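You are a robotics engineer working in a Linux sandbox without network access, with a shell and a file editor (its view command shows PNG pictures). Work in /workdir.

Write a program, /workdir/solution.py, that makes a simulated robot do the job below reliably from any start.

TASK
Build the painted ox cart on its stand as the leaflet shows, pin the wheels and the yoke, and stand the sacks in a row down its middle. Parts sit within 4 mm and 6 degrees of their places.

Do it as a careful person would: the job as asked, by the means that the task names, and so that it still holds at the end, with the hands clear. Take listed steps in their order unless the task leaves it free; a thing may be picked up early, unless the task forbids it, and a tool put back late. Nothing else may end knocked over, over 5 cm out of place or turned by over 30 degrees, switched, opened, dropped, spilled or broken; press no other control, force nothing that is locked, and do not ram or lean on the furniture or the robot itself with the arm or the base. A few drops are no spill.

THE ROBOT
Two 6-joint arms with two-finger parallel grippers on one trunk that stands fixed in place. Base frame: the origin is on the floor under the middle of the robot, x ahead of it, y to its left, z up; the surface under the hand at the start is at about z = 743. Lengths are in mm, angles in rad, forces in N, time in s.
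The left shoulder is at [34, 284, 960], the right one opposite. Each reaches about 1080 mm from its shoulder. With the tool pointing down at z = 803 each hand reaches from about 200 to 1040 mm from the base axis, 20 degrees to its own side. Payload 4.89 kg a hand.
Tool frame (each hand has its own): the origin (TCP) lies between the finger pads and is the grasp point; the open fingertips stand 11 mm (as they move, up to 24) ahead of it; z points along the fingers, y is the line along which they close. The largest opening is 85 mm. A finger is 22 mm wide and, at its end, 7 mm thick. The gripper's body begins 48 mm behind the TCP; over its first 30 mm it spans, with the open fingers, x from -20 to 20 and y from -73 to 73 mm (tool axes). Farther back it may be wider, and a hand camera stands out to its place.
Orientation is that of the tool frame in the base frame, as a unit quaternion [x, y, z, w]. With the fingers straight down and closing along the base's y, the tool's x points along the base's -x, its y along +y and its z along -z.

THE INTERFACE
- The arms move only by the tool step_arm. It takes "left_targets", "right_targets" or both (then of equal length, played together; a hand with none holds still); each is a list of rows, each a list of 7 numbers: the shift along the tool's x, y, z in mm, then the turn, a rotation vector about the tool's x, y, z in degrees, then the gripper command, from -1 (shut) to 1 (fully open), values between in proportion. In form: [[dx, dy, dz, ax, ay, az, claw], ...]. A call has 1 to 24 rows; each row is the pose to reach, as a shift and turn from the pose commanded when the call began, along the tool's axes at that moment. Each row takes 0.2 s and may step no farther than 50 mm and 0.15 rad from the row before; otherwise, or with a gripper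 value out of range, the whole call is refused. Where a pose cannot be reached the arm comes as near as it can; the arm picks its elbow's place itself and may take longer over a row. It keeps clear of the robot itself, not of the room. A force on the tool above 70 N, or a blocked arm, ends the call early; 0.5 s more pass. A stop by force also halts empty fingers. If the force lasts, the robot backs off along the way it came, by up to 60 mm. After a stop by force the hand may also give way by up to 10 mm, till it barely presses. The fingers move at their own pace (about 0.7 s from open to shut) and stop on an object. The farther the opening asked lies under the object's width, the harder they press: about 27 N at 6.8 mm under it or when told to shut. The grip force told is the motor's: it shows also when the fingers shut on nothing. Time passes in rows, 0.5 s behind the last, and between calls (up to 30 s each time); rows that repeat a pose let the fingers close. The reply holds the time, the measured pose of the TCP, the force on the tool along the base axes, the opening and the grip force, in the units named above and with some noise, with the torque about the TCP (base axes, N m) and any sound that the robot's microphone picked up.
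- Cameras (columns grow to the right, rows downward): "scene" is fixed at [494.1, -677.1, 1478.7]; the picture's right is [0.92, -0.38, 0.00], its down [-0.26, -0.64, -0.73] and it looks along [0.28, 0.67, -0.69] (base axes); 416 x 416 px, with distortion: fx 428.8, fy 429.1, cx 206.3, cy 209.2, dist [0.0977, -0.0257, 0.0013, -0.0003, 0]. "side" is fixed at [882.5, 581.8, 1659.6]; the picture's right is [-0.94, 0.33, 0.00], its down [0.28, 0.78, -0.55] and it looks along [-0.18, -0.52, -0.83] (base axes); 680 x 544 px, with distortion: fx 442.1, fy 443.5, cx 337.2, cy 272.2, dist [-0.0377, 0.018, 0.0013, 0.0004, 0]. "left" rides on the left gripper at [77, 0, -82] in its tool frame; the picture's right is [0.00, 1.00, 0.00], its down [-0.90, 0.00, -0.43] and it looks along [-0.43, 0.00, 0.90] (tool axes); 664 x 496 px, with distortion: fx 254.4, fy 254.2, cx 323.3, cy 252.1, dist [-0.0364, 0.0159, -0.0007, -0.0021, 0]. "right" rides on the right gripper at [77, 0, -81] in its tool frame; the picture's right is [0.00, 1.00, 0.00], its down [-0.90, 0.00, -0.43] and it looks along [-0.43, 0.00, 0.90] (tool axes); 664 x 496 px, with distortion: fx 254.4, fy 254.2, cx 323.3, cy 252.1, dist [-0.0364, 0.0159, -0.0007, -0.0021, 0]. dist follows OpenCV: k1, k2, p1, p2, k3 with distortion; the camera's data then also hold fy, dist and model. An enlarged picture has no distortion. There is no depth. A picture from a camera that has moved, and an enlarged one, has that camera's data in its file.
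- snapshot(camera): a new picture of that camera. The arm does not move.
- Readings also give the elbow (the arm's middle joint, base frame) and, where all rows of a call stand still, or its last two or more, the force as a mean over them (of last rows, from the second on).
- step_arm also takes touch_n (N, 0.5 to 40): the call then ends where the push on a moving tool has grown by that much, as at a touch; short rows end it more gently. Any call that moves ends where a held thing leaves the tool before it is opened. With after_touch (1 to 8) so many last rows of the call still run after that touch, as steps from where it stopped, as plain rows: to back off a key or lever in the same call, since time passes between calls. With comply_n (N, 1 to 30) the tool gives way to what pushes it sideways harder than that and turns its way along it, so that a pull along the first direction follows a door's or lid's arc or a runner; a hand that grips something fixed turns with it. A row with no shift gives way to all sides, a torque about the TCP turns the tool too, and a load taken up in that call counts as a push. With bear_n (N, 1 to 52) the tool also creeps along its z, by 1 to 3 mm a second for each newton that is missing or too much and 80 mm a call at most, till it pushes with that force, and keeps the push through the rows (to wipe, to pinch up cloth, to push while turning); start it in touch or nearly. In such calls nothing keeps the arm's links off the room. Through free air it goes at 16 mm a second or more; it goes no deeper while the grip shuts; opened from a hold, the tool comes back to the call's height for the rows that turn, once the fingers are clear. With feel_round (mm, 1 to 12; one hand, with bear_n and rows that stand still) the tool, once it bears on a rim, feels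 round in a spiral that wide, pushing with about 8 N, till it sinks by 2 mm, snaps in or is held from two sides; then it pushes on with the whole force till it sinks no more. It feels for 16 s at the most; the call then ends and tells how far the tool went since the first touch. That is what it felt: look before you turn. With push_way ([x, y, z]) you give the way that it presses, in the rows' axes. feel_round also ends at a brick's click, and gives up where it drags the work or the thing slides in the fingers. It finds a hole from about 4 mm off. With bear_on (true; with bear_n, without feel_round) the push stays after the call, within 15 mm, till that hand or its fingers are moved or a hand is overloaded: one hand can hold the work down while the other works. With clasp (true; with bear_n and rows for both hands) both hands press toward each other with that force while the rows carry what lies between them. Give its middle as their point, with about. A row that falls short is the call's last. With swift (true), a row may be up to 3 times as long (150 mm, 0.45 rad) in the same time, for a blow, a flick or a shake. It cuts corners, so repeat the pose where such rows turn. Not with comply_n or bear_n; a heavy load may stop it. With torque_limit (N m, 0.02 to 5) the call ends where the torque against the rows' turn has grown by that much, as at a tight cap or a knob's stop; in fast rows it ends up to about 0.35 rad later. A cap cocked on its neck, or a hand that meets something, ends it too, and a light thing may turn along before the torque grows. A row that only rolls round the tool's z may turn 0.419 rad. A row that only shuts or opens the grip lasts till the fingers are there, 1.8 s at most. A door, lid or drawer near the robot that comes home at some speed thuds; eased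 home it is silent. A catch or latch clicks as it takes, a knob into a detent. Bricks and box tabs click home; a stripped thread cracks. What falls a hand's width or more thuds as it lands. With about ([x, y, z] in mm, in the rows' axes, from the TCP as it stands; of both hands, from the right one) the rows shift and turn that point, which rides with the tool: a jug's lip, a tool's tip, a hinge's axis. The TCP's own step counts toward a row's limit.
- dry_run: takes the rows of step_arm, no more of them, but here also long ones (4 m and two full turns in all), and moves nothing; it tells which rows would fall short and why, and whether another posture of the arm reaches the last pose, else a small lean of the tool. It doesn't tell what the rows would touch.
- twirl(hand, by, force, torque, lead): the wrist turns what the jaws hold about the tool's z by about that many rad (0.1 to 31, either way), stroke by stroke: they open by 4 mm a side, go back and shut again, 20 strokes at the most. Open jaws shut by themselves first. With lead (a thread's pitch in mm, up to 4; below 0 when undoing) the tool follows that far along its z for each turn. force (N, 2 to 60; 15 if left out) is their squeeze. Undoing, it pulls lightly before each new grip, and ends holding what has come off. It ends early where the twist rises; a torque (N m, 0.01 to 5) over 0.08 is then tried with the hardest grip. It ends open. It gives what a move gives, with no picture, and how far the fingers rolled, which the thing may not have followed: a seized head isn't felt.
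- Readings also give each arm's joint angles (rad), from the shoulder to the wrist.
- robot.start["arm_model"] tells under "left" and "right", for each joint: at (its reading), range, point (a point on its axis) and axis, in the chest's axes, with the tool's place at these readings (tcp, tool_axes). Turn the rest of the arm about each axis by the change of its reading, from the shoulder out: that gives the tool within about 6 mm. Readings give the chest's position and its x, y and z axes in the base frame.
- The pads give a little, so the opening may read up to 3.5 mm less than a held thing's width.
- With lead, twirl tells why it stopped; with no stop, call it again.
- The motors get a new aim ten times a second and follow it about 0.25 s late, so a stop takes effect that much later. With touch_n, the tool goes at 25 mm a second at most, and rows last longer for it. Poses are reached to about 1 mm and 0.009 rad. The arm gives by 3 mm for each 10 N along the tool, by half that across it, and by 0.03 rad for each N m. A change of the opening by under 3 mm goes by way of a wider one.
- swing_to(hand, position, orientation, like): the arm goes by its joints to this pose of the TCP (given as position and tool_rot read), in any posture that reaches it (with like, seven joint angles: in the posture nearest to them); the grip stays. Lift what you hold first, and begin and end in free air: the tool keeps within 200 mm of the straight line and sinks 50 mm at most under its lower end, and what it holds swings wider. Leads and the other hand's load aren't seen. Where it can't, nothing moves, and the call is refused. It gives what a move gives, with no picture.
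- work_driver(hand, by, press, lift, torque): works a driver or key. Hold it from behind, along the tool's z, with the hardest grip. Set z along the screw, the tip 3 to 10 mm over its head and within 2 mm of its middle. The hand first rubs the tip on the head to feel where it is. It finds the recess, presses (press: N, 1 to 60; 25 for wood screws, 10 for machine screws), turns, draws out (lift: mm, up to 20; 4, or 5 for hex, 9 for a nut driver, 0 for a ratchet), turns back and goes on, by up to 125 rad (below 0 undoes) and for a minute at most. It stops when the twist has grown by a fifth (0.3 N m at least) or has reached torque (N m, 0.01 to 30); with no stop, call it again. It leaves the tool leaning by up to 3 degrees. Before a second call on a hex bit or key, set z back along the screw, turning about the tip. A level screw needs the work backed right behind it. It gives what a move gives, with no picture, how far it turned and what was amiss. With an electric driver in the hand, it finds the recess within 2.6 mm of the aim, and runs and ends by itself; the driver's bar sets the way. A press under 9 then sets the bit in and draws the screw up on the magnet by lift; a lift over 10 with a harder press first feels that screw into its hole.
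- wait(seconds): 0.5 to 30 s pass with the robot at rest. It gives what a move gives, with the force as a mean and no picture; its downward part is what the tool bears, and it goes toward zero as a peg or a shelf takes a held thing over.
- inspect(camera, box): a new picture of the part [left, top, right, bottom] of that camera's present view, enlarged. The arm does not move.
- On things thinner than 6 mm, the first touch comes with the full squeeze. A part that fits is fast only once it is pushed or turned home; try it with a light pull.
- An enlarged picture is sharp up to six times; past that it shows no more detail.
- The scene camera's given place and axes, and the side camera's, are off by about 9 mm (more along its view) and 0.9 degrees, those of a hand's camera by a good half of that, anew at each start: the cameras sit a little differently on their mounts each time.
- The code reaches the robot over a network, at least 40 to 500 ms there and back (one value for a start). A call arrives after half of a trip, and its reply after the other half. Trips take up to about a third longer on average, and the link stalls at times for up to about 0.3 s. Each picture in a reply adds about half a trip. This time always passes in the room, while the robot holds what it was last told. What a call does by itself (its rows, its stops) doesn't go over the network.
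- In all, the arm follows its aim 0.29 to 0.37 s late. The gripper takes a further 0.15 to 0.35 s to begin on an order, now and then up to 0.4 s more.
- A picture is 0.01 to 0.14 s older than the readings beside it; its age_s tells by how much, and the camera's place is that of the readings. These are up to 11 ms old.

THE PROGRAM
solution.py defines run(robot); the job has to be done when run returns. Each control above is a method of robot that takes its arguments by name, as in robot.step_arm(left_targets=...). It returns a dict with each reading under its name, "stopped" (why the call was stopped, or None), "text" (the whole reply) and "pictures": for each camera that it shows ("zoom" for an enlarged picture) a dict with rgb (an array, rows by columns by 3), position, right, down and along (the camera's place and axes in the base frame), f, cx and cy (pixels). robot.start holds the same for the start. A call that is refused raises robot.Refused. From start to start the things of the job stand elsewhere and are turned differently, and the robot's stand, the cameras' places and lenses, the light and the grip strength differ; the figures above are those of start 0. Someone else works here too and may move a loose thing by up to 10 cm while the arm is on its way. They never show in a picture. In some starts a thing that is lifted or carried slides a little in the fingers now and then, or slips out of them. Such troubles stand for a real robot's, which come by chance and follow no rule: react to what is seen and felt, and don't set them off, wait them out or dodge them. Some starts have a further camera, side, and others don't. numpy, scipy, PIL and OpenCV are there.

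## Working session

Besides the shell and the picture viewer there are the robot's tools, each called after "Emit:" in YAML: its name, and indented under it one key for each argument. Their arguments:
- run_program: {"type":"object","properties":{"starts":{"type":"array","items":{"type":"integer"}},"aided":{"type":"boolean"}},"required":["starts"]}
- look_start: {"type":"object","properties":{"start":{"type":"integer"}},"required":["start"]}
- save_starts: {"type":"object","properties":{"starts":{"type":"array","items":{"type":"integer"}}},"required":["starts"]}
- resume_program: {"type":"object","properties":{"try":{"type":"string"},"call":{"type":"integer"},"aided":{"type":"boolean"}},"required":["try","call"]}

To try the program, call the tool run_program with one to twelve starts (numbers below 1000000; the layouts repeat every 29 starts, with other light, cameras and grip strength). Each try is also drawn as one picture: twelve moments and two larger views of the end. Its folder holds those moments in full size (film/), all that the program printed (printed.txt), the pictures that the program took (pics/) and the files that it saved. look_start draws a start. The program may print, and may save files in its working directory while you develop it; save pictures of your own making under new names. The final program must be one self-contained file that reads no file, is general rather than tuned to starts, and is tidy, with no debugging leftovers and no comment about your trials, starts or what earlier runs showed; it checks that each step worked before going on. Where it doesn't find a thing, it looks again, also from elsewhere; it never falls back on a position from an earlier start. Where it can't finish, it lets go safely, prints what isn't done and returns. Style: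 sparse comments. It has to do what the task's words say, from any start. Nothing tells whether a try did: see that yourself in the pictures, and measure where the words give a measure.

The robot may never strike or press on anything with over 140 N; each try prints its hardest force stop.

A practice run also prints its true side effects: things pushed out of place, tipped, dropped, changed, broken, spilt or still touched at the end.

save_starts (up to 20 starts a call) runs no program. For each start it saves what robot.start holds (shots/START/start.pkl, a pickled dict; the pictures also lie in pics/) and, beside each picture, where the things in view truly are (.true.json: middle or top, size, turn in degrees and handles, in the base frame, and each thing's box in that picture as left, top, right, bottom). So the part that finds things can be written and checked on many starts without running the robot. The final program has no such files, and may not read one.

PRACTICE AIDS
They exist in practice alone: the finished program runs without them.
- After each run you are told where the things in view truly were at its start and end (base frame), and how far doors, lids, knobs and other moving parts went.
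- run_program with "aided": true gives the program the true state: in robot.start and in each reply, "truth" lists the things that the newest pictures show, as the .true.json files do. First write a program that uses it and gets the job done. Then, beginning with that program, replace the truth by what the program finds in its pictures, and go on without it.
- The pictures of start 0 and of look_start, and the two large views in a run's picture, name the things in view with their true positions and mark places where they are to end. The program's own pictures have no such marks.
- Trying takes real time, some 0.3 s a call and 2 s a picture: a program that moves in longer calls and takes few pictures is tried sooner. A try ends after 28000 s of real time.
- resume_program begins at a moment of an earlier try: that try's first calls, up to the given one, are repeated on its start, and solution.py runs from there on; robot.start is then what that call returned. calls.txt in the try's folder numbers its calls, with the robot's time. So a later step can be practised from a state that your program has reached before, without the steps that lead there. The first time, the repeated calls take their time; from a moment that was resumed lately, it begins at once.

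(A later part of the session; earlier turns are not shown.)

```bash
cd /workdir; cat src/g_cell.py
```

```text
# ---------------------------------------------------------------- looking round

COARSE, FINE = (24, 16, 10, 6, 4), (4, 2, 1, 0.5, 0.3)
SHOVED, SLIDING = (15, 15, 0.01, 0.01, 0.01, 5), (2, 2, 0.01, 0.01, 0.01, 0.5)
MOUNTING = (4, 4, 8, 0.6, 0.6, 0.6)


def tool_down(p, yaw=0.0, pitch=0.0):
    return pose(p) @ turn('z', yaw) @ turn('y', 180 - pitch)


def looking(eye, target, roll):
    """The tool's pose when its camera has the target in view, clear of the fingers."""
    z = unit(target - eye)
    down = unit(UP - z * z[2])
    return pose(eye, np.c_[np.cross(down, z), down, z]) @ turn('z', roll) @ turn('x', -12) @ inv(NOMINAL_MOUNT)


def strain(q):
    """A cost for postures near full stretch or near a joint's end."""
    return 4 * max(0.75 - q[2], 0) + 3 * np.maximum(0.3 - np.minimum(q - JOINT_LOW, JOINT_HIGH - q), 0).sum()


class Cell:
    """The arms, the things on the table, and the means to see and get round them."""

    def __init__(self, robot):
        self.robot = robot
        self.arms = [Arm(robot, name) for name in HANDS]
        self.things, self.stand, self.leaflet, self.seats = [], None, None, []
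        self.low, self.high = np.array([NEAR, -WIDE, TABLE]), np.array([FAR, WIDE, TABLE + 60])
        self.chance, self.variety, self.missed = np.random.default_rng(0), 0.0, collections.Counter()
        self.unseen = [block(480, 1300, -900, 900, TABLE, TABLE + 160), block(960, 1300, -500, 500, TABLE, TABLE + 320)]

    def other(self, arm):
        return self.arms[arm is self.arms[0]]

    def free_arms(self):
        return [arm for arm in self.arms if not arm.held]

    def blocks(self, without=()):
        """The table and what is on it."""
        fixed = [t for t in self.things if t not in without and t.parent not in self.arms]
        return [TABLE_BLOCK, *(b for t in fixed for b in t.blocks())]

    def room(self, arm=None, without=()):
        """What is in the way; with an arm given, the other arm too."""
        other = arm and self.other(arm)
        return Room(self.blocks(without) + self.unseen, other and padded(other.balls(other.q)))

    def way_to(self, arm, goal):
        """A clear way for the arm; the other one is sent off if that helps and it holds nothing."""
        stops, other = arm.route(self.room(arm), goal), self.other(arm)
        if stops is None and not other.held and self.park(other):
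            stops = arm.route(self.room(arm), goal)
        return stops

    def go(self, arm, goal):
        stops = self.way_to(arm, goal)
        if stops is None:
            raise Mishap(f'no clear way for the {arm.name} arm')
        arm.follow(stops)
        if apart(arm.at, goal)[0] > 10:
            raise Mishap(f'the {arm.name} arm fell short')

    def park(self, arm):
        over_table = (690, np.clip(520 * arm.side, self.low[1] + 130, self.high[1] - 130), 1020)
        home = tool_down(over_table if arm.held else (520, 500 * arm.side, 1060), 0, 10)
        stops = apart(arm.at, home)[0] > 20 and arm.route(self.room(arm), home)
        if stops:
            arm.follow(stops)
        return bool(stops)

    def make_way(self, arm, poses):
        """Sends the other arm off if it is near where this one is to work."""
        other, room = self.other(arm), self.room(arm)
        if any(room.gaps(arm.balls(q))[-1] < 20 for q in map(arm.joints, poses) if q is not None):
            if not (self.park(other) or self.park(arm) and self.park(other)):
                raise Mishap(f'the {other.name} arm is in the way')

    def look(self, arm, P=None, margin=12.0):
        """A picture from the arm's camera, enlarged to the points P."""
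        if P is None:
            picture = self.robot.snapshot(camera=arm.name)['pictures'][arm.name]
        else:
            lens = self.robot.start['pictures'][arm.name]
            size = np.array(lens['rgb'].shape[1::-1])
            local = apply(inv(arm.at @ NOMINAL_MOUNT @ arm.camera.error), P)
            depth = np.maximum(local[:, 2:], 30)
            uv = lens['f'] * local[:, :2] / depth + (lens['cx'], lens['cy'])
            pad = lens['f'] * margin / depth
            low, high = np.clip((uv - pad).min(0), 0, size), np.clip((uv + pad).max(0), 0, size)
            extent = size * np.clip(((high - low) / size).max(), 1 / 6, 1)
            corner = np.clip((low + high - extent) / 2, 0, size - extent)
            box = [int(k) for k in (*corner, *(corner + extent))]
            picture = self.robot.inspect(camera=arm.name, box=box)['pictures']['zoom']
        view = View(picture, arm.camera)
        view.blockers = [solid for each in self.arms for solid in each.solids()]
        return view

    def viewpoints(self, arm, P, without=(), across=(), beside=None, ranges=(230, 310), steep=0):
        """Tool poses (cost, pose) that show the points P well and from another side than the eyes across."""
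        centre, q_now, other = P.mean(0), arm.q, self.other(arm)
        options = []
        for azimuth, height, far in itertools.product(range(0, 360, 20), (20, 35, 50, 65, 80), ranges):
            ray = (turn('z', azimuth) @ turn('y', -height))[:3, 0]
            cost = far / 150 + sum(4 * (ray @ unit(eye - centre)) ** 2 for eye in across) + (not across) * (80 - height) / 30
            cost += max(steep - height, 0) / 8 + self.variety * self.chance.random()
            for roll in (0, 90, 180, 270):
                T = looking(centre + far * ray, centre, roll)
                q = arm.joints(T)
                if q is not None:
                    options.append((cost + strain(q) + 0.15 * np.abs(q - q_now).sum(), tuple(centre + far * ray), T))
        room = self.room(arm if other.held else None)
        solids = [(t.kind.mesh, t.at) for t in self.things if t not in without]
        if beside is not None:
            room.balls = np.concatenate([padded(other.balls(other.joints(T, 1.0))) for T in beside])
            solids += other.solids()
        hidden = functools.lru_cache(None)(lambda eye: 1 - in_sight(np.array(eye), P, solids).mean())
        best = []
        for cost, eye, T in sorted(options, key=by_cost):
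            if len(best) >= 4 and cost > best[3][0]:
                break
            balls = arm.balls(arm.joints(T))
            if lowest(balls) > HEADROOM and room.clearance(balls) > 22:
                best = sorted(best + [(cost + 9 * hidden(eye), T)], key=by_cost)
        return best[:4]

    def view_from(self, arms, P, **wishes):
        """Takes one of the arms to where it sees the points P; gives that arm, or None."""
        options = [(cost, arm, T) for arm in arms for cost, T in self.viewpoints(arm, P, **wishes)]
        for _, arm, T in sorted(options, key=by_cost):
            stops = self.way_to(arm, T)
            if stops:
                arm.follow(stops)
                return arm
        return None

    def views_of(self, P, count=2, margin=12.0, without=(), ranges=(230, 310), steep=35, earlier=()):
        """So many more pictures of the points P, from different sides."""
        views = list(earlier)
        for _ in range(count):
            arm = self.view_from(self.free_arms(), P, without=without, across=[v.pose[:3, 3] for v in views], ranges=ranges, steep=steep)
            if arm:
                if not in_sight((arm.at @ NOMINAL_MOUNT)[:3, 3], P, self.other(arm).solids()).all():
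                    self.park(self.other(arm))
                views.append(self.look(arm, P, margin))
        return views

    def sweep(self, again=0):
        """Pictures of the whole table; each further sweep takes them from other places."""
        views = []
        dx, dy = ((0, 0), (-60, -70), (40, 80))[again % 3]
        for arm in self.free_arms():
            self.park(self.other(arm))
            for x, y, yaw, pitch in ((640, 130, 0, 10), (790, 130, -150, -5), (800, 330, -90, 0), (620, 450, 0, 10)):
                T = tool_down((x + dx, (y + dy) * arm.side, 1050), yaw * arm.side, pitch)
                stops = arm.route(self.room(arm), T)
                if stops:
                    arm.follow(stops)
                    views.append(self.look(arm))
        return views

    def fit(self, views, things, unknowns, reaches=FINE):
        return fit(views, things, unknowns, [t for t in self.things if t not in things], reaches)

    def riders(self, thing):
        return [t for t in self.things if t.parent is thing]

    def balance(self, views):
        """Takes each camera's colour cast from the grey of the table."""
        grid = fill([block(560, 950, -500, 500, TABLE, TABLE)], 12)
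        for arm in self.arms:
            rgb = np.concatenate([sample(v.rgb, v.project(grid)[None])[0][v.sees(grid)] for v in views if v.camera is arm.camera])
            rgb = rgb[rgb.mean(1) > 40]
            rgb /= rgb.mean(1, keepdims=True)
            white = np.ones(3)
            for within in (0.25, 0.12, 0.06, 0.04):
                white = np.median(rgb[np.abs(rgb - white).max(1) < within], 0)
            arm.camera.white = white.astype(np.float32)

    def find_large(self, views, members, places):
        """The last of the members, with the others on it, at the best of the places; or None."""
        tried = []
        for T in places:
            thing = Thing(members[-1][0], T)
            group = [thing] + [Thing(k, local, thing) for k, local in members[:-1]]
            mounts = [slack(arm.camera, 'error', MOUNTING) for arm in self.arms if self.unseen]
            tried.append((np.mean(self.fit(views, group, [thing.play(SHOVED), *mounts], COARSE)), group))
            for undo, _ in mounts:
                undo(np.zeros(6))
        note('large', sorted(t[0] for t in tried))  #dev
        support, group = max(tried, key=by_cost, default=(0, None))
        return group if support > 0.42 else None

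    def find_leaflet(self, views):
        poses = np.array([shift(x, y, TABLE) @ turn('z', yaw) for x in range(860, 1160, 10)
                          for y in range(-360, 361, 12) for yaw in range(-15, 16, 3)])
        scores = Evidence(views, self.things).contrast(LEAFLET, poses)
        tried = []
        for _ in range(6):
            leaflet = Thing(LEAFLET, poses[scores.argmax()])
            scores[np.abs(poses[:, :2, 3] - leaflet.at[:2, 3]).max(1) < 30] = -np.inf
            tried.append((self.fit(views, [leaflet], [leaflet.play(SHOVED)], COARSE[1:])[0], leaflet))
        note('leaflet', [(t[0], t[1].at[:2, 3]) for t in tried])  #dev
        support, self.leaflet = max(tried, key=by_cost)
        self.things.append(self.leaflet)
        return support > 0.4

    def find_table(self, views):
        """Narrows the room in which parts may lie to the table's top."""
        tables = [Thing(TABLETOP, shift(NEAR + 40, y, TABLE)) for y in range(-160, 161, 40)]
        tried = [(self.fit(views, [table], [table.play(SHOVED)], COARSE)[0], table) for table in tables]
        support, table = max(tried, key=by_cost)
        note('table', sorted(t[0] for t in tried), table.at[:2, 3], heading(table.at))  #dev
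        corners = apply(table.at, TABLETOP.corners)
        self.low[:2], self.high[1] = corners[:, :2].min(0), corners[:, 1].max()
        return support > 0.5

    def find_furniture(self, views):
        """Finds the stand and the racks, from them how the cameras sit on the hands, and then the leaflet and the table."""
        self.things = []
        for arm in self.arms:
            arm.camera.error = arm.camera.offset = arm.bias = SAME
        for members, y0, y1, height, ways in (([(STAND, SAME)], -400, 400, 110, 2), (rack_load(1) + [(RACK, SAME)], 0, WIDE, 55, 1),
                                              (rack_load(-1) + [(RACK, SAME)], -WIDE, 0, 55, 1)):
            places = Evidence(views, self.things).places(members, (NEAR, y0, TABLE + height - 20), (FAR, y1, TABLE + height + 20))
            group = self.find_large(views, members, [T @ spin for T in places for spin in turns(ways)])
            if group is None:
                return False
            self.things += group
        self.stand = self.things[0]
        unknowns = [t.play((6, 6, 0.2, 0.02, 0.02, 2) if t.parent is None else (0.6, 0.6, 0.2, 0.3, 0.3, 0.5)) for t in self.things]
        unknowns += [slack(arm.camera, 'error', MOUNTING) for arm in self.arms]
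        unknowns.append(slack(self.arms[1].camera, 'offset', (1, 1, 1, 0.02, 0.02, 0.02)))
        support = self.fit(views, self.things, unknowns, (14, 10, 6, 4, 2, 1.5))
        note('furniture', support, [untwist(arm.camera.error) for arm in self.arms])  #dev
        self.arms[1].bias = self.arms[1].camera.offset
        sure = min(s for s, t in zip(support, self.things) if t.parent is None) > 0.63
        return sure and self.find_leaflet(views) and self.find_table(views)

    def levels(self, p):
        """Heights of the flat tops at or beside a point."""
        tops = {TABLE}
        for thing in self.things:
            for T, half, _ in thing.blocks() if thing.kind in (STAND, RACK) else ():
                if half[:2].min() > 30 and np.all(np.abs(apply(inv(T), p)[:2]) < half[:2] + 8):
                    tops.add(T[2, 3] + half[2])
        return tops

    def judge(self, kind, T, flat, traces):
        """Fits a part from the pose T on; gives how good the match is, and the part. The leaflet's pictures don't count."""
        part = Thing(kind, T)
        spread = (4, 4, 0.6, 0.8, 0.8, 8) if flat else (4, 4, 4, 8, 8, 8)
        support, = self.fit([traces.views[k] for k in traces.chosen], [part], [part.play(spread)], (6, 4, 2.5, 1.5, 1, 0.7))
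        match = traces.score(part.at[None])[0]
        if depth_in(self.leaflet.blocks(), part.centre[None])[0] < 2:
            return 0.0, part
        gap = depth_in(self.blocks(without=[self.leaflet]), apply(part.at, kind.mesh.edges[:, 0])).min()
        amiss = max(gap - 2.5, 0) + max(-gap - 2, 0) * (not any(kind.apart(home.at, part.at)[0] < 8 for home in self.homes(kind)))
        note('  judge', flat, support, match, amiss, apply(part.at, kind.mesh.middle), part.at[:3, 2]) if VERBOSE else 0  #dev
        quality = support + 0.7 * match + 0.06 * bool(flat) - min(0.03 * amiss, 0.3)
        return quality * np.clip(match / 0.12, 0, 1) * min(support / 0.4, 1), part

    def homes(self, kind):
        """The slots and seats that are made for this kind."""
        racks = [t for t in self.things if t.kind is RACK]
        slots = [Thing(k, T, rack) for rack, side in zip(racks, (1, -1)) for k, T in rack_load(side) + PIN_HOLES]
        return [home for home in slots + self.seats if home.kind is kind]

    def search(self, kind, views, low, high, count=1, least=0.55, guess=None):
        """Up to count parts of a kind, not yet known, with their centres in the box; the likeliest first."""
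        everything, solid, found = Traces(views, self.things, kind, self.low, self.high), self.blocks(), []
        seeds = [p for p in peaks(everything.level, kind, low, high, 30) if -10 < depth_in(solid, p[None])[0] < kind.radius + 10]
        for seed in seeds[:count + 3] + ([guess.centre] if guess else []):
            if any(np.linalg.norm(seed - part.centre) < kind.radius / 2 for _, part in found):
                continue
            traces = everything.best_views(seed)
            guesses = [t.at for t in [guess, *self.homes(kind)] if t and np.linalg.norm(t.centre - seed) < kind.radius]
            options = traces.poses_near(seed, solid, self.levels(seed), guesses)
            tried = [self.judge(kind, T, flat, traces) for score, T, flat in options if score > max(0.08, 0.7 * options[0][0])]
            tried += [self.judge(kind, T, False, traces) for T in guesses]
            quality, part = min(tried, key=by_gain, default=(0, None))
            if quality > 0.3:
                tried += [self.judge(kind, part.at @ twin, False, traces) for twin in kind.twins]
                quality, part = min(tried, key=by_gain)
            note('seed', kind.name, seed, sorted([t[0] for t in tried])[::-1][:4])  #dev
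            if quality > least:
                part.local = kind.squared(part.local)
                found.append((quality, part))
        parts = []
        for _, part in sorted(found, key=by_gain):
            if all(depth_in(p.blocks(), apply(part.at, kind.body)).min() > -1 for p in parts):
                parts.append(part)
        return parts[:count]

    def survey(self):
        views = []
        for again in range(3):
            views += self.sweep(again)
            self.balance(views)
            if self.stand is None or self.unseen:
                if not self.find_furniture(views):
                    continue
                self.unseen = []
            for kind, count in 2 * ((YOKE, 1), (SACK, 3), (PIN, 3)):
                missing = count - sum(t.kind is kind for t in self.things)
                if missing:
                    self.things += self.search(kind, views, self.low - (10, 10, 0), self.high + (0, 10, 0), missing)
            if sum(t.kind in (YOKE, SACK, PIN) for t in self.things) == 7:
                return
```

```bash
cd /workdir; cat src/i_build.py
```

```text
# ---------------------------------------------------------------- handling the parts

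IN_HAND = (3, 2, 3, 1.2, 5, 1.2)
IN_SLOT = (0.7, 0.7, 0.2, 1, 1, 2)
ON_TABLE = (4, 4, 0.3, 0.5, 0.5, 6)
IN_SEAT = (0.3, 0.3, 0.1, 0.4, 0.4, 1.5)
LEANING = (2, 2, 0.7, 1.5, 1.5, 3)
ANY_WAY = (3, 3, 3, 4, 4, 4)
SEEN = 0.42


def spun_like(kind, T, model):
    """T, turned as the kind allows to be most like the model."""
    if not kind.round:
        return min((T @ S for S in kind.same), key=lambda option: apart(option, model)[1])
    R = T[:3, :3].T @ model[:3, :3]
    return T @ turn('z', np.degrees(np.arctan2(R[1, 0] - R[0, 1], R[0, 0] + R[1, 1])))


def spins(part):
    """The part's pose, and those that differ from it by a stake's grooves alone."""
    return [part.local @ spin for spin in turns(4 if part.kind is STAKE else 1)]


def bounds(thing):
    return apply(thing.at, thing.kind.corners)


def lies_flat(part):
    return any(angle(part.at[2, :3], rest[2, :3]) < 4 for rest in part.kind.rests) or part.kind.round and abs(part.at[2, 2]) < 0.07


def pad_middle(arm):
    return (finger_reach(arm.grasp.width) - 8) * UP


def mouths(seat):
    """Where the part's feet enter its seat."""
    out, travel = way_out(seat)
    return apply(seat.at, seat.kind.feet) + out * travel


def rims(seat):
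    ring = np.c_[circle(12, 6), np.full(6, 2.0)] @ seat.at[:3, :3].T
    return (mouths(seat)[:, None] + ring).reshape(-1, 3)


class Hands(Cell):
    """Takes parts and puts them into their seats."""

    def __init__(self, robot):
        super().__init__(robot)
        self.doubts = []

    def seat_of(self, part):
        """The seat in which the part sits, if any."""
        for seat in self.seats:
            if seat.kind is part.kind and part.parent is self.stand:
                off, turned = part.kind.apart(part.at, seat.at)
                if off < 3.2 and turned < (12 if part.kind is PIN else 5):
                    return seat
        return None

    def doubt(self, thing, why):
        if thing not in self.doubts:
            self.doubts.append(thing)
        return Mishap(why)

    def best_fit(self, part, starts, measure, favour=0.04):
        """Measures the part from each of these poses on, and leaves it as it fits best; the first is favoured."""
        tried = []
        for part.local in starts:
            tried.append((measure(), part.local))
        note('  fits', [t[0] for t in tried]) if len(tried) > 1 else 0  #dev
        support, part.local = tried[np.argmax([support + favour * (k == 0) for k, (support, _) in enumerate(tried)])]
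        return support

    def sight(self, arm, part):
        """Measures a part that lies before the open hand."""
        views, holder = [self.look(arm, bounds(part), 25)], part.parent
        before, start = part.at, part.local
        if holder:
            self.fit(views, [holder, *self.riders(holder)], [holder.play((3, 3, 0.01, 0.01, 0.01, 1))], (6, 3, 1.5))
        spread = SLIDING if part is self.stand else IN_SLOT if holder else ON_TABLE if lies_flat(part) else LEANING
        measure = lambda: self.fit(views, [part], [part.play(spread)], FINE[1:] if holder else (6, *FINE))[0]
        support = self.best_fit(part, spins(part), measure)
        if holder and support < 0.7:
            foot = pose(apply(start, part.kind.centre) * (1, 1, 0) - way_out(part)[1] * UP)
            leans = [foot @ turn(axis, lean) @ inv(foot) @ start for axis in 'xy' for lean in (3, -3)]
            support = self.best_fit(part, [start, *leans], measure)
        note('sight', part.kind.name, support, untwist(inv(before) @ part.at))  #dev
        if support < SEEN - 0.035 * self.variety:
            part.local = start
            raise self.doubt(part, f'the {part.kind.name} is not where it was')
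        if part.kind.apart(before, part.at)[1] > 25:
            raise self.doubt(part, f'the {part.kind.name} is turned another way')

    def find_in_hand(self, arm, views, watchers):
        """Measures how the held part lies in the fingers, between which it may have slid or turned."""
        part, pads = arm.held, pose(pad_middle(arm))
        slid = itertools.product(((0, 0), (0, 8), (8, 0), (-8, 0)), (0, 15, -15, 35, -35))
        starts = [pads @ shift(x, 0, z) @ turn('y', a) @ inv(pads) @ arm.hold for (x, z), a in slid]
        starts += [shift(y=y) @ arm.hold for y in (-2.5, 2.5)]
        twins = [arm.hold @ twin for twin in part.kind.twins]
        tried = []
        for part.local in starts + [T for T in twins if depth_in(part.kind.blocks, apply(inv(T), pads[None, :3, 3]))[0] < 5]:
            unknowns = [part.play(IN_HAND, apply(inv(part.local), pads[:3, 3]))] + [each.play() for each in watchers[1:]]
            support, = self.fit(views, [part], unknowns, (7, *FINE))
            tried.append((support + 0.08 * (not tried) - 0.1 * (len(tried) >= len(starts)), part.local))
            if tried[0][0] > 0.76:
                break
        support, local = max(tried, key=by_cost)
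        note('in hand', len(tried), support, untwist(local @ arm.grasp.settled))  #dev
        part.local = spun_like(part.kind, local, arm.hold) if support > SEEN else arm.hold
        return support > SEEN

    def keep_hold(self, arm):
        """Takes the measured lie of the held part as the one to go by, if it has slid; true if so."""
        slid = np.any(np.array(arm.held.kind.apart(arm.hold, arm.held.local)) > (2.5, 4))
        if slid:
            arm.hold = arm.held.local
        return slid

    def come_to(self, part, arm, grasp, stance):
        """Brings the open hand before a part that lies, and gives the pose in which to grip it."""
        seat = part.at @ stance.spin
        grip = seat @ grasp.T
        self.make_way(arm, [grip, grip @ shift(z=-BACK), arm.raised(grip, 60)])
        arm.opening = min(grasp.span + 2 * stance.gap, OPEN)
        self.go(arm, grip @ shift(z=-BACK))
        self.sight(arm, part)
        return spun_like(part.kind, part.at, seat) @ grasp.T

    def seize(self, part, arm, grasp, grip):
        """Closes the open hand on a part."""
        opening = arm.opening
        try:
            arm.line(grip @ shift(z=-48))
            if arm.run([grip @ shift(z=-d) for d in (42, 36, 30, 24, 18, 13, 9, 6, 4, 2, 1, 0)], comply_n=30, touch_n=5):
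                note('touch on the way in', untwist(inv(grip) @ arm.at), arm.force)  #dev
                if apart(arm.at, grip)[0] > 3:
                    raise self.doubt(part, f'the hand met something on its way to the {part.kind.name}')
                arm.line(moved(arm.at, 1.5 * UP))
            arm.grip(0)
            note('grip', arm.width, untwist(inv(grip) @ arm.at), arm.force)  #dev
            if not max(grasp.width - (5 if grasp.mounts else 10), 1.5) < arm.width < grasp.span + 2.5:
                raise self.doubt(part, f'the grip on the {part.kind.name} is wrong')
        except Mishap:
            self.missed[arm, grasp] += 1
            self.release(arm, opening)
            raise

    def release(self, arm, opening):
        arm.grip(min(opening, OPEN))
        arm.line(arm.at @ shift(z=-BACK))

    def pick(self, part, plan):
        arm, grasp = plan.arm, plan.grasp
        grip = self.come_to(part, arm, grasp, plan.take)
        self.seize(part, arm, grasp, grip)
        out, travel = way_out(part)
        hover = moved(arm.at, out * (travel + HOVER))
        way = [hover, moved(hover, plan.aside)] if plan.aside.any() else [hover]
        lie, low = (part.local, part.parent), lowest(carry(part.at, part.kind.balls))
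        arm.take_up(part, grasp, grip)
        sag = max(low - lowest(carry(part.at, part.kind.balls)), 0)
        if any(arm.line(T, 5, touch_n=15) for T in way) or arm.line(arm.raised(way[-1], RISE + sag), touch_n=15):
            (part.local, part.parent), arm.held = lie, None
            self.missed[arm, grasp] += 1
            arm.line(grip, 5, touch_n=5)
            self.release(arm, grasp.span + 2 * plan.take.gap)
            raise self.doubt(part, f'the {part.kind.name} is stuck')

    def drag(self, part, arm, touch, way):
        """Draws a part along its support, with the shut fingertips pressed on it."""
        above = moved(touch, 8 * UP)
        self.make_way(arm, [touch, moved(touch, way), above @ shift(z=-BACK)])
        arm.opening = 0
        self.go(arm, above @ shift(z=-BACK))
        self.doubts.append(part)
        try:
            if not arm.line(above, 5, touch_n=4) and arm.line(moved(touch, -6 * UP), 1.5, touch_n=2):
                start = arm.at
                for d in np.linspace(0, way, int(np.linalg.norm(way) / 25) + 2)[1:]:
                    if (start - arm.at)[2, 3] < 5:
                        arm.line(moved(start, d + (arm.at - start)[2, 3] * UP), 4, bear_n=4, push_way=[float(k) for k in -start[2, :3]])
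                note('drag', way, (arm.at - start)[:3, 3], arm.force)  #dev
                part.hand_to(None)
                part.local = moved(part.local, (arm.at - start)[:3, 3] * (1, 1, 0))
        finally:
            arm.line(moved(arm.at, (above - arm.at)[2, 3] * UP))
            self.release(arm, 0)

    def hand_over(self, giver, meeting):
        """Passes the held part to the other hand."""
        part, taker, grasp = giver.held, self.other(giver), meeting.grasp
        goal = meeting.place @ inv(part.local)
        self.make_way(giver, [goal])
        self.go(giver, goal)
        taker.opening = min(grasp.span + 2 * GAPS[0], OPEN)
        before = part.at @ meeting.stance.spin @ grasp.T @ shift(z=-BACK)
        self.go(taker, before @ shift(z=-STAGE))
        taker.line(before, touch_n=5)
        if not self.find_in_hand(giver, [self.look(arm, bounds(part), 25) for arm in (giver, taker)], [giver, taker]):
            raise Mishap(f'the {part.kind.name} is not seen in the hand')
        self.keep_hold(giver)
        grip = part.at @ meeting.stance.spin @ grasp.T
        if hands_gap(giver.at, giver.grasp.span, grip, grasp.span) < 2.5 or any(taker.joints(T) is None for T in approach(grip)):
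            raise Mishap(f'the {part.kind.name} has turned in the hand')
        self.seize(part, taker, grasp, grip)
        giver.held = None
        taker.take_up(part, grasp, grip)
        self.release(giver, giver.grasp.span + 2 * GAPS[0])
        self.park(giver)

    def guides(self, seat):
        """The parts on the cart that take the feet of the part for this seat, with their own seats."""
        return [(t, self.seat_of(t)) for t in self.riders(seat.parent)
                if self.seat_of(t) and depth_in(t.blocks(), mouths(seat)).min() < 1]

    def walls(self, seat):
        """The parts that hide the cart round this seat, and so have to tell where it is."""
        kinds = {SACK: (STAKE, GATE, SIDE), PIN: (WHEEL,)}.get(seat.kind, ())
        return [t for t in self.riders(seat.parent) if t.kind in kinds and np.linalg.norm(t.centre - seat.centre) < 140]

    def gauge(self, arm, seat, watchers, reaches=FINE):
        """Measures the held part against its seat, in the pictures of these arms."""
        part, stand = arm.held, self.stand
        P = np.concatenate([bounds(part), rims(seat)])
        guides, walls = [guide for guide, _ in self.guides(seat)], self.walls(seat)
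        views = [self.look(each, P, 55 if part.kind is SACK else 14) for each in watchers]
        before = {thing: thing.local for thing in [stand, *guides]}

        def measure():
            for thing, local in before.items():
                thing.local = local
            unknowns = [part.play(IN_HAND, apply(inv(part.local), pad_middle(arm))), stand.play(SLIDING, apply(inv(stand.at), P.mean(0)))]
            unknowns += [each.play() for each in watchers] + [guide.play(IN_SEAT, np.zeros(3)) for guide in guides]
            return self.fit(views, [part, stand, *guides, *walls], unknowns, reaches)

        part.local = arm.hold
        support = measure()
        if support[0] < 0.68 and len(views) > 1:
            self.find_in_hand(arm, views, watchers)
            support = measure()
        part.local = spun_like(part.kind, part.local, arm.hold)
        note('gauge', len(views), support, 'in hand', untwist(part.local @ arm.grasp.T), 'holder', untwist(inv(before[stand]) @ stand.local)[[0, 1, 5]])  #dev
        if np.mean(sorted(support[1:])[-3:]) < SEEN:
            stand.local, part.local = before[stand], arm.hold
            raise self.doubt(stand, 'the stand is not where it was')
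        if support[0] < SEEN:
            part.local = arm.hold
            raise Mishap(f'the {part.kind.name} is not seen in the hand')
        return self.keep_hold(arm)

    def entry(self, seat):
        """The seat's pose, shifted as its guides are."""
        P, local = mouths(seat), []
        for guide, place in self.guides(seat):
            p = P[depth_in(guide.blocks(), P).argmin()]
            q = apply(guide.at @ inv(spun_like(guide.kind, place.at, guide.at)), p)
            local.append(apply(inv(seat.at), [p, q]))
        if not local:
            return seat.at
        p, q = np.array(local).swapaxes(0, 1)
        slope = np.diff(q[:, 1] - p[:, 1])[0] / np.diff(p[:, 0])[0] if len(p) == 2 else 0
        return seat.at @ shift(*(q - p).mean(0)[:2]) @ turn('z', np.degrees(slope))

    def hold_stance(self, arm, seat):
        stance = Planner(self, arm.held).put(arm, arm.present_grasp(), seat)
        if not np.isfinite(stance.cost):
            raise Mishap(f'the {seat.kind.name} cannot be put there as it is held')
        return stance

    def watch(self, arm, seat, path):
        """Brings the other arm to where it sees what this one's own camera can't tell."""
        P = rims(seat)
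        eyes = [(path[1] @ NOMINAL_MOUNT)[:3, 3]]
        if len(seat.kind.feet) > 1:
            eyes = [P.mean(0) + 200 * seat.at[:3, k] for k in (0, 0, 2)]
        watcher = self.view_from([self.other(arm)], P, without=[arm.held], beside=path, across=eyes)
        return [watcher] if watcher else []

    def lay(self, arm, spot):
        """Sets the held part down on the table, by feel."""
        part, stance = arm.held, self.hold_stance(arm, spot)
        goal = spot.at @ stance.spin @ inv(part.local)
        above = arm.raised(goal, RISE + part.kind.radius / 2)
        self.make_way(arm, [above, goal, goal @ shift(z=-BACK)])
        self.go(arm, above)
        if not arm.line(moved(goal, 10 * UP), 5, touch_n=4):
            arm.line(moved(goal, -3 * UP), 2, touch_n=4)
        self.let_loose(arm, arm.grasp.span + 2 * stance.gap)
        part.local = spot.at @ stance.spin

    def let_loose(self, arm, opening):
        part, arm.held = arm.held, None
        part.hand_to(None)
        self.doubts.append(part)
        self.release(arm, opening)

    def mount(self, arm, seat):
        """Slides the held part into its seat and lets go."""
        part = arm.held
        out, travel = way_out(seat)
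        aim = lambda height, probe=SAME: moved(self.entry(seat), out * height) @ probe @ stance.spin @ inv(part.local)
        for _ in range(3):
            stance = self.hold_stance(arm, seat)
            path = [arm.raised(aim(travel + HOVER), RISE), aim(travel + HOVER), aim(0), aim(0) @ shift(z=-BACK)]
            self.make_way(arm, path)
            self.go(arm, path[0])
            watchers = [arm] + self.watch(arm, seat, path)
            if not self.gauge(arm, seat, watchers, (7, *FINE)):
                break
        try:
            self.insert(arm, seat, aim, stance.drop, watchers)
        except Mishap:
            if arm.width > 2:
                height = (arm.at - aim(0))[:3, 3] @ out
                arm.line(moved(arm.at, out * max(travel + HOVER - height, 0)))
                arm.line(arm.raised(arm.at, RISE))
            raise
        arm.held = None
        part.local, part.parent = seat.local @ stance.spin, self.stand
        self.release(arm, arm.grasp.span + 2 * stance.gap)
        self.confirm(part, seat, watchers)

    def insert(self, arm, seat, aim, drop, watchers):
        part = arm.held
        out, travel = way_out(seat)
        lever, end, push = np.ptp(part.kind.feet[:, 0]), drop or -1.2, 8 if part.kind is WHEEL else 4
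        left = lambda: (arm.at - aim(0))[:3, 3] @ out
        if arm.line(aim(travel + HOVER), 5, touch_n=5):
            raise Mishap(f'the {part.kind.name} met something on its way')
        for attempt in range(9):
            if attempt in (0, 1, 5):
                self.gauge(arm, seat, watchers)
            x, a, b = self.chance.normal(size=3) * (0.25 + 0.06 * attempt) * (attempt > 0)
            probe = shift(x, (a + b) / 2) @ turn('z', np.degrees((a - b) / lever)) if lever > 30 else shift(x, a)
            hover = aim(travel + HOVER, probe)
            arm.line(hover, 3)
            arm.settle(hover, apply(part.local, part.kind.feet.mean(0)))
            start = arm.at
            off = untwist(inv(hover @ part.local) @ start @ part.local)  #dev
            slow = np.arange(travel + HOVER - 1, max(travel - 5, end), -1.0)
            heights = [*slow, *np.linspace(slow[-1], end, int((slow[-1] - end) / 4) + 2)[1:]]
            touched = arm.run([moved(start, out * (h - travel - HOVER)) for h in heights], comply_n=30, touch_n=push)
            note('insert', attempt, 'off', off, 'short', left(), touched, 'then', untwist(inv(aim(left()) @ part.local) @ part.at), arm.force)  #dev
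            for _ in range(2):
                if left() > drop + 1.5 and (not touched or left() < travel - 6):
                    touched = arm.line(moved(arm.at, out * (end - left())), 2, touch_n=min(push, 7), comply_n=2 if touched else 30)
                    note('push', left(), touched, arm.force)  #dev
            if left() < drop + 1.5:
                return
            arm.line(moved(arm.at, out * (travel + HOVER - left())), 5)
        self.doubts += [guide for guide, _ in self.guides(seat)]
        raise Mishap(f'the {part.kind.name} does not go in')

    def confirm(self, part, seat, watchers):
        """Looks whether the part has stayed where it was put."""
        stand, walls = self.stand, self.walls(seat)
        views = [self.look(each, bounds(part), 55 if part.kind is SACK else 22) for each in watchers]
        unknowns = [part.play(ANY_WAY), stand.play(SLIDING, apply(inv(stand.at), part.centre))]
        support = self.fit(views, [part, stand, *walls], unknowns + [each.play() for each in watchers])
        if part.kind is STAKE:
            self.best_fit(part, spins(part), lambda: self.fit(views, [part], [part.play(IN_SEAT)], FINE[1:])[0], 0.1)
        part.local = spun_like(part.kind, part.local, seat.local)
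        note('confirm', support, untwist(inv(spun_like(part.kind, seat.local, part.local)) @ part.local))  #dev
        if min(support[0], max(support[1:])) < SEEN or not self.seat_of(part):
            raise self.doubt(part, f'the {part.kind.name} does not sit right')
```

```bash
cd /workdir; cat src/j_run.py; cat devlog.py
```

```text
# ---------------------------------------------------------------- the job

class Builder(Hands):

    def __init__(self, robot):
        super().__init__(robot)
        self.steps, self.sweeps, self.in_vain, self.drawn = [], 1, 0, np.zeros(3)

    def loose(self, kind):
        return [t for t in self.things if t.kind is kind and not self.seat_of(t)]

    def open_seats(self, seats):
        taken = [self.seat_of(t) for t in self.things]
        return [seat for seat in seats if seat not in taken]

    def next_seat(self):
        return next(iter(self.open_seats(self.seats)), None)

    def views_round(self, centre, reach, earlier=()):
        """Three pictures of the flat tops round a point, mainly of what the earlier ones don't show twice."""
        low, high = np.maximum(centre - reach, self.low), np.minimum(centre + reach, self.high)
        P = fill([block(low[0], high[0], low[1], high[1], TABLE, TABLE)], reach / 7)
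        P = np.array([(*p[:2], level + 6) for p in P for level in self.levels(p)])
        P = P[depth_in(self.blocks(), P) > 0]
        solids = [(t.kind.mesh, t.at) for t in self.things]
        hidden = sum((view.sees(P, solids) for view in earlier), np.zeros(len(P))) < 2
        return self.views_of(P[hidden] if hidden.any() else P, 3, 30, ranges=(300, 380), steep=35 if earlier else 50)

    def next_sweep(self):
        self.sweeps += 1
        return self.sweep(self.sweeps)

    def locate(self, holder, views):
        """Finds the stand or a rack in the pictures, where it was or pushed aside; true if it is there."""
        group, start = [holder, *self.riders(holder)], holder.local

        def measure():
            self.fit(views, group, [holder.play((8, 8, 0.01, 0.01, 0.01, 3))], COARSE[1:])
            support = self.fit(views, group, [holder.play(SLIDING)], (4, 2, 1.5))
            note('locate', holder.kind.name, support, untwist(inv(start) @ holder.local)[[0, 1, 5]])  #dev
            return (support[0] + max(support)) / 2

        support = measure()
        if support < 0.8:
            members = [(t.kind, t.local) for t in group[:0:-1]] + [(holder.kind, SAME)]
            everything, self.things = self.things, [t for t in self.things if t not in group]
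            found = self.find_large(views, members, Evidence(views, self.things).pushed(members[-7:], start))
            self.things = everything
            if found:
                support = self.best_fit(holder, [holder.local, found[0].local], measure)
        if support < 0.64:
            holder.local = start
        return support >= 0.64

    def refind_holder(self, holder):
        """Finds the stand or a rack anew, with what it bears."""
        middle, views = apply(holder.at, holder.kind.mesh.middle), []
        for reach in (180, 260, 180):
            views += self.views_round(middle, reach, views)
            if self.locate(holder, views):
                return
        raise self.doubt(holder, f'the {holder.kind.name} is not found')

    def lodge(self, part):
        """Enters a part that was found, with the stand or a rack if it sticks in a seat or slot."""
        self.things.append(part)
        for home in self.homes(part.kind):
            out, travel = way_out(home)
            off = part.centre - home.centre
            if np.linalg.norm(np.cross(off, out)) < 8 and -4 < off @ out < travel and angle(part.at[:3, 2], home.at[:3, 2]) < 15:
                part.hand_to(home.parent)

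    def look_closely(self, guess):
        """Finds a part at or near the pose of guess, or gives None."""
        kind, views, reach = guess.kind, [], 30 + guess.kind.radius / 3
        for count in (2, 1):
            views = self.views_of(bounds(guess), count, 35, earlier=views)
            found = self.search(kind, views, guess.centre - reach, guess.centre + reach, guess=guess)
            note('close', kind.name, len(views), [(t.centre, t.at[:3, 2], kind.apart(t.at, guess.at)) for t in found])  #dev
            if found and np.all(np.array(kind.apart(found[0].at, guess.at)) < (6, 12)):
                break
        return found[0] if found else None

    def look_for(self, kind, centre):
        """Looks for a part round a point, and then all over the table."""
        centre, views, checked = np.clip(centre, self.low, self.high), [], []
        for reach in (180, 240, np.inf):
            views += self.views_round(centre, reach, views) if np.isfinite(reach) else self.next_sweep()
            margin = np.array([reach + 40, reach + 40, np.inf])
            low, high = np.maximum(self.low - (20, 20, 0), centre - margin), np.minimum(self.high + (60, 20, 160), centre + margin)
            for guess in self.search(kind, views, low, high, 2, 0.25):
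                if all(np.linalg.norm(guess.centre - p) > 15 for p in checked):
                    checked.append(guess.centre)
                    found = self.look_closely(guess)
                    if found:
                        return found
        self.in_vain += 1
        return None

    def examine(self, part):
        """Makes sure where a part is."""
        if part.parent is not None:
            self.refind_holder(part.parent)
            views, start = self.views_of(bounds(part), 2, 22, [part]), part.local
            support = self.best_fit(part, spins(part), lambda: self.fit(views, [part], [part.play(ANY_WAY)], (6, *FINE))[0])
            note('examine', part.kind.name, support, untwist(inv(start) @ part.local))  #dev
            if support > SEEN + 0.1:
                part.hand_to(None)
                self.things.remove(part)
                return self.lodge(part)
            part.local = start
        self.things.remove(part)
        found = self.look_closely(part) or self.look_for(part.kind, part.centre)
        note('looked for', part.kind.name, found and (found.centre, found.at[:3, 2], found.centre - part.centre))  #dev
        if found:
            self.lodge(found)

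    def find_fallen(self, arm):
        """Looks for what has slipped out of the hand, and whether it has upset anything on the cart."""
        part, arm.held = arm.held, None
        self.things.remove(part)
        arm.grip(40)
        centre = part.centre
        found = self.look_for(part.kind, centre)
        note('fallen', part.kind.name, centre, found and (found.centre, found.at[:3, 2], found.at[:3, 0]))  #dev
        if found:
            self.lodge(found)
        if depth_in(self.stand.blocks()[:2], (centre * (1, 1, 0) + self.stand.centre * UP)[None])[0] < part.kind.radius + 20:
            self.review()

    def clear_doubts(self):
        for arm in self.arms:
            if arm.held:
                arm.grip(0)
                if arm.width < 2:
                    self.find_fallen(arm)
            if arm.hindered:
                arm.hindered = False
                self.park(self.other(arm))
            if arm.bumped:
                arm.bumped = False
                self.doubts += [t for t in self.things if t.kind in (STAND, RACK)]
            if arm.held and self.doubts and self.doubts != [arm.held]:
                self.park(arm)
        while self.doubts:
            thing = self.doubts.pop()
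            if thing.kind in (STAND, RACK):
                self.refind_holder(thing)
            elif thing in self.things and thing.parent not in self.arms:
                self.examine(thing)

    def slide_stand(self, way):
        """Draws the stand along the table by its tongue."""
        stand, room = self.stand, self.room()
        ends = [Thing(STAND, moved(stand.at, d)) for d in (0 * way, way)]
        options = []
        for arm, grasp in itertools.product(self.arms, STAND.grasps):
            here = best_stance(arm, room, grasp.T, grasp.span, ends[0])
            there = best_stance(arm, self.room(without=[stand, *self.riders(stand)]), grasp.T, grasp.span, ends[1])
            options.append((grasp.cost + here.cost + there.cost, arm, grasp, here))
        cost, arm, grasp, stance = min(options, key=by_cost)
        if not np.isfinite(cost):
            raise Mishap('the stand cannot be taken hold of')
        self.seize(stand, arm, grasp, self.come_to(stand, arm, grasp, stance))
        start = arm.at
        try:
            arm.line(moved(start, way), 2, touch_n=25)
            note('slid', untwist(inv(start) @ arm.at), arm.force)  #dev
        finally:
            gone = (arm.at - start)[:3, 3] * (1, 1, 0)
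            stand.local, self.drawn = moved(stand.local, gone), self.drawn + gone
            self.doubts.append(stand)
            self.release(arm, grasp.span + 2 * stance.gap)

    def way_nearer(self, parts, seat, cost):
        """The least shift of the stand that makes the seat easy to reach, or None."""
        stand, home = self.stand, self.stand.local
        others = [b for t in self.things if stand not in (t, t.parent) for b in t.blocks()]
        plate = fill(stand.blocks()[2:3], 7)
        tight = min(depth_in(others, plate).min() - 0.5, 5)
        best = (cost - 1.5, None)
        for far, side in itertools.product((15, 25, 35, 44, 60, 80), (0, 25, -25)):
            way = -far * turn('z', side)[:3, 0]
            if all(depth_in(others, plate + k * way).min() > tight for k in (0.25, 0.5, 0.75, 1)):
                stand.local = moved(home, way)
                cost = min(Planner(self, part).move(part, seat).cost for part in parts)
                best = min(best, (cost + far / 25 + 3 * (far > 45), way), key=by_cost)
        stand.local = home
        return best[1]

    def let_go(self, arm):
        """Lowers the held part onto a free place by feel, however it lies in the hand."""
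        for p, yaw in itertools.product(Planner(self, arm.held).places, (0, 90, -90)):
            stops = self.way_to(arm, tool_down(p + 200 * UP, yaw))
            if stops:
                arm.follow(stops)
                arm.line(moved(arm.at, -175 * UP), 5, touch_n=4)
                return self.let_loose(arm, arm.width + 25)
        raise Mishap(f'there is no place to set the {arm.held.kind.name} down')

    def carry_on(self, arm, seat):
        """Does the next thing with a held part; after repeated troubles it is grasped anew."""
        arm.troubles += 1
        step = NO_STEP
        if arm.held.kind is seat.kind and arm.troubles < 5:
            step = Planner(self, arm.held).onward(arm, arm.present_grasp(), seat, mount=arm.troubles < 3)
        note('onward', arm.name, arm.troubles, step.cost, step.seat and step.seat.centre, step.meeting and step.meeting.place[:3, 3])  #dev
        if step.meeting:
            self.hand_over(arm, step.meeting)
        elif step.seat is seat:
            self.mount(arm, seat)
        elif step.seat:
            self.lay(arm, step.seat)
        else:
            self.let_go(arm)

    def fetch(self, seat):
        """Picks up a part for the seat, and mounts it if that can be done in one grasp."""
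        kind, parts = seat.kind, self.loose(seat.kind)
        if not parts:
            found = self.look_for(kind, self.stand.centre)
            if found is None:
                raise Mishap(f'no {kind.name} is found')
            return self.lodge(found)
        seats = [seat] + [other for other in self.open_seats(self.seats) if other.kind is kind and other is not seat]
        planners = [Planner(self, part) for part in parts]
        planner = share_out(planners, seats)
        plan = planner.move(planner.part, seat)
        if kind in (GATE, SIDE) and plan.cost > 5 and planner.part.parent and not self.drawn.any():
            way = self.way_nearer(parts, seat, plan.cost)
            note('draw nearer', plan.cost, way)  #dev
            if way is not None:
                return self.slide_stand(way)
        if plan.cost > 13:
            for other in [planner] + planners:
                detour = other.detour(seat, 2 * plan.cost)
                if detour.arm:
                    planner, plan = other, detour
                    break
        part = planner.part
        awkward = sum(self.missed.values()) > 2 and part.parent is None
        if plan.arm is None and not awkward:
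            plan = planner.rescue()
        if plan.arm is None or awkward:
            self.missed.clear()
            dragging = planner.dragging()
            if dragging is None:
                raise self.doubt(part, f'no way is found to bring a {kind.name} to its place')
            return self.drag(part, *dragging)
        note('==', kind.name, plan.arm.name, plan.cost, plan.direct, part.centre, '->', seat.centre, 'z', (part.at @ plan.take.spin @ plan.grasp.T)[:3, 2], plan.take.gap, kind.grasps.index(plan.grasp) if plan.grasp in kind.grasps else plan.aside)  #dev
        self.pick(part, plan)
        if plan.direct:
            plan.arm.troubles += 1
            self.mount(plan.arm, seat)

    def fill(self, seat):
        """Works at the seat till it is filled or an earlier one turns out to be open; false if it gives up."""
        fails = self.in_vain = 0
        self.missed.clear()
        for _ in range(26):
            self.variety = min(1.5 * fails, 4)
            try:
                self.clear_doubts()
                if self.next_seat() is not seat or fails > 10 or self.in_vain > 2:
                    break
                holder = next((arm for arm in self.arms if arm.held), None)
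                self.carry_on(holder, seat) if holder else self.fetch(seat)
            except Mishap as mishap:
                print(f'Trying again: {mishap}.')
                note('mishap')  #dev
                fails += 1
        return self.next_seat() is not seat

    def review(self):
        """Looks the cart over from all sides, and doubts what doesn't seem to sit right."""
        if not self.riders(self.stand):
            return
        P = np.concatenate([bounds(t) for t in self.riders(self.stand)])
        views = self.views_of(P, 4, 10, self.riders(self.stand), (280, 350))
        self.fit(views, [self.stand], [self.stand.play(SLIDING)], (4, 2, 1))
        for part in self.riders(self.stand):
            start = part.local
            support, = self.fit(views, [part], [part.play((1.5, 1.5, 1.5, 2, 2, 2))], (3, 1.5, 1))
            note('review', part.kind.name, support, untwist(inv(start) @ part.local))  #dev
            if support < SEEN or not self.seat_of(part):
                self.doubts.append(part)
            part.local = start

    def build(self):
        self.survey()
        if self.unseen:
            raise Mishap('the stand, the racks, the leaflet or the table are not found')
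        note('survey', [(t.kind.name, t.centre) for t in self.things if t.parent is None])  #dev
        for name, kind, places in leaflet_steps():
            seats = sorted((Thing(kind, T, self.stand) for T in places), key=lambda seat: -seat.centre[0])
            self.steps += [(name, seat) for seat in seats]
        self.seats = [seat for _, seat in self.steps]
        self.doubts = self.loose(PIN)
        for _ in range(len(self.seats) + 12):
            seat = self.next_seat()
            if seat is None or not self.fill(seat):
                return
            if np.linalg.norm(self.drawn) > 46 and seat.kind is SIDE:
                self.slide_stand(-self.drawn)
            if self.next_seat() is None:
                self.review()
                self.clear_doubts()

    def finish(self):
        for arm in self.arms:
            try:
                if arm.held and arm.width > 2:
                    self.let_go(arm)
            except Mishap as mishap:
                print(f'Trouble: {mishap}.')
        for arm in self.arms + self.arms[:1]:
            self.park(arm)


def run(robot):
    builder = Builder(robot)
    try:
        builder.build()
    except (Mishap, robot.Refused) as trouble:
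        print(f'Stopped: {trouble}.')
    builder.finish()
    undone = [name for name, seat in builder.steps if builder.open_seats([seat])]
    if undone or not builder.steps:
        print('Not done:', ', '.join(undone) or 'the whole cart')
    else:
        print('The cart is built, pinned and loaded.')
import pickle as _pk,time as _time
_T0=_time.time()
_LOG=[None]
def _fmt(x):
    if isinstance(x,(float,np.floating)): return f'{x:.2f}'.rstrip('0').rstrip('.') if abs(x)<30 else f'{x:.0f}'
    if isinstance(x,(list,tuple,np.ndarray)): return '['+' '.join(map(_fmt,x))+']'
    return str(x)
def note(*a):
    L=_LOG[0];line=f'{L.n} {L.t:.0f}s '+' '.join(map(_fmt,a))
    if L.notes: L.notes.write(line+'\n');L.notes.flush()
    else: print(line)
class _Log:
    def __init__(s,robot):
        s.r=robot;s.Refused=robot.Refused;s.start=robot.start;s.k=0;s.truth={};s.f=open('replies00.pkl','wb');s.notes=open('notes.txt','w');s.put('start',{},robot.start);s.n=0;s.t=0
    def put(s,name,kw,r):
        r=dict(r);r['pictures']={k:{a:(cv2.imencode('.png',b)[1] if a=='rgb' else b) for a,b in p.items()} for k,p in (r.get('pictures') or {}).items()}
        _pk.dump((name,kw,r),s.f);s.f.flush()
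        if s.f.tell()>20e6: s.f.close();s.k+=1;s.f=open(f'replies{s.k:02d}.pkl','wb')
    def __getattr__(s,name):
        def call(**kw):
            if s.t>2300: note('TIME CAP');print('TIME CAP');raise SystemExit
            r=getattr(s.r,name)(**kw);s.n+=1;s.t=r.get('time',s.t);s.put(name,kw,r)
            if r.get('pictures') and r.get('truth'):
                new=r['truth']['things'] if isinstance(r['truth'],dict) else r['truth'];s.truth={k:t for k,t in s.truth.items() if k[0]>s.n-16};s.truth.update({(s.n,i):t for i,t in enumerate(new)})
            if r.get('stopped') and 'as much as was asked' not in r['stopped']: note('STOP',r['stopped'])
            return r
        return call
_run=run
def run(robot):
    _LOG[0]=_Log(robot)
    try: _run(_LOG[0])
    except SystemExit: pass
    note('END real',int(_time.time()-_T0),'cpu',int(_time.process_time()))
_search=Cell.search
_NAMES={'stake':'stake','gate':'gate','side':'cart side','wheel':'wheel','pin':'pin','yoke':'yoke','sack':'sack'}
def _s(self,kind,views,low,high,count=1,least=.55,guess=None):
    L=_LOG[0];r=_search(self,kind,views,low,high,count,least,guess)
    if L.notes and L.n>60:
        tr=[t for t in L.truth.values() if _NAMES[kind.name] in t['name']]
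        D=dict(kind=kind.name,low=low,high=high,count=count,least=least,guess=guess and guess.at,found=[t.at for t in r],truth=tr,seats=[(s.kind.name,s.local) for s in self.seats],
          things=[(t.kind.name,t.at,t.parent in self.arms) for t in self.things],
          views=[dict(rgb=cv2.imencode('.png',v.rgb.astype(np.uint8))[1],f=v.f,centre=v.centre,size=v.size,pose=v.pose,white=v.camera.white,blockers=[(m.__dict__,T) for m,T in v.blockers],arm=[a.name for a in self.arms if a.camera is v.camera][0]) for v in views])
        _pk.dump(D,open(f'search_{L.n:04d}.pkl','wb'))
        for t in r[:1]:
            if tr:
                c=apply(t.at,kind.mesh.middle);b=min(tr,key=lambda u:np.linalg.norm(u['centre']-c));note('  truth',b['centre'],b['yaw'],b['tilt'],'off',c-b['centre'],'tilt',angle(t.at[:3,2],UP))
    return r
Cell.search=_s
```

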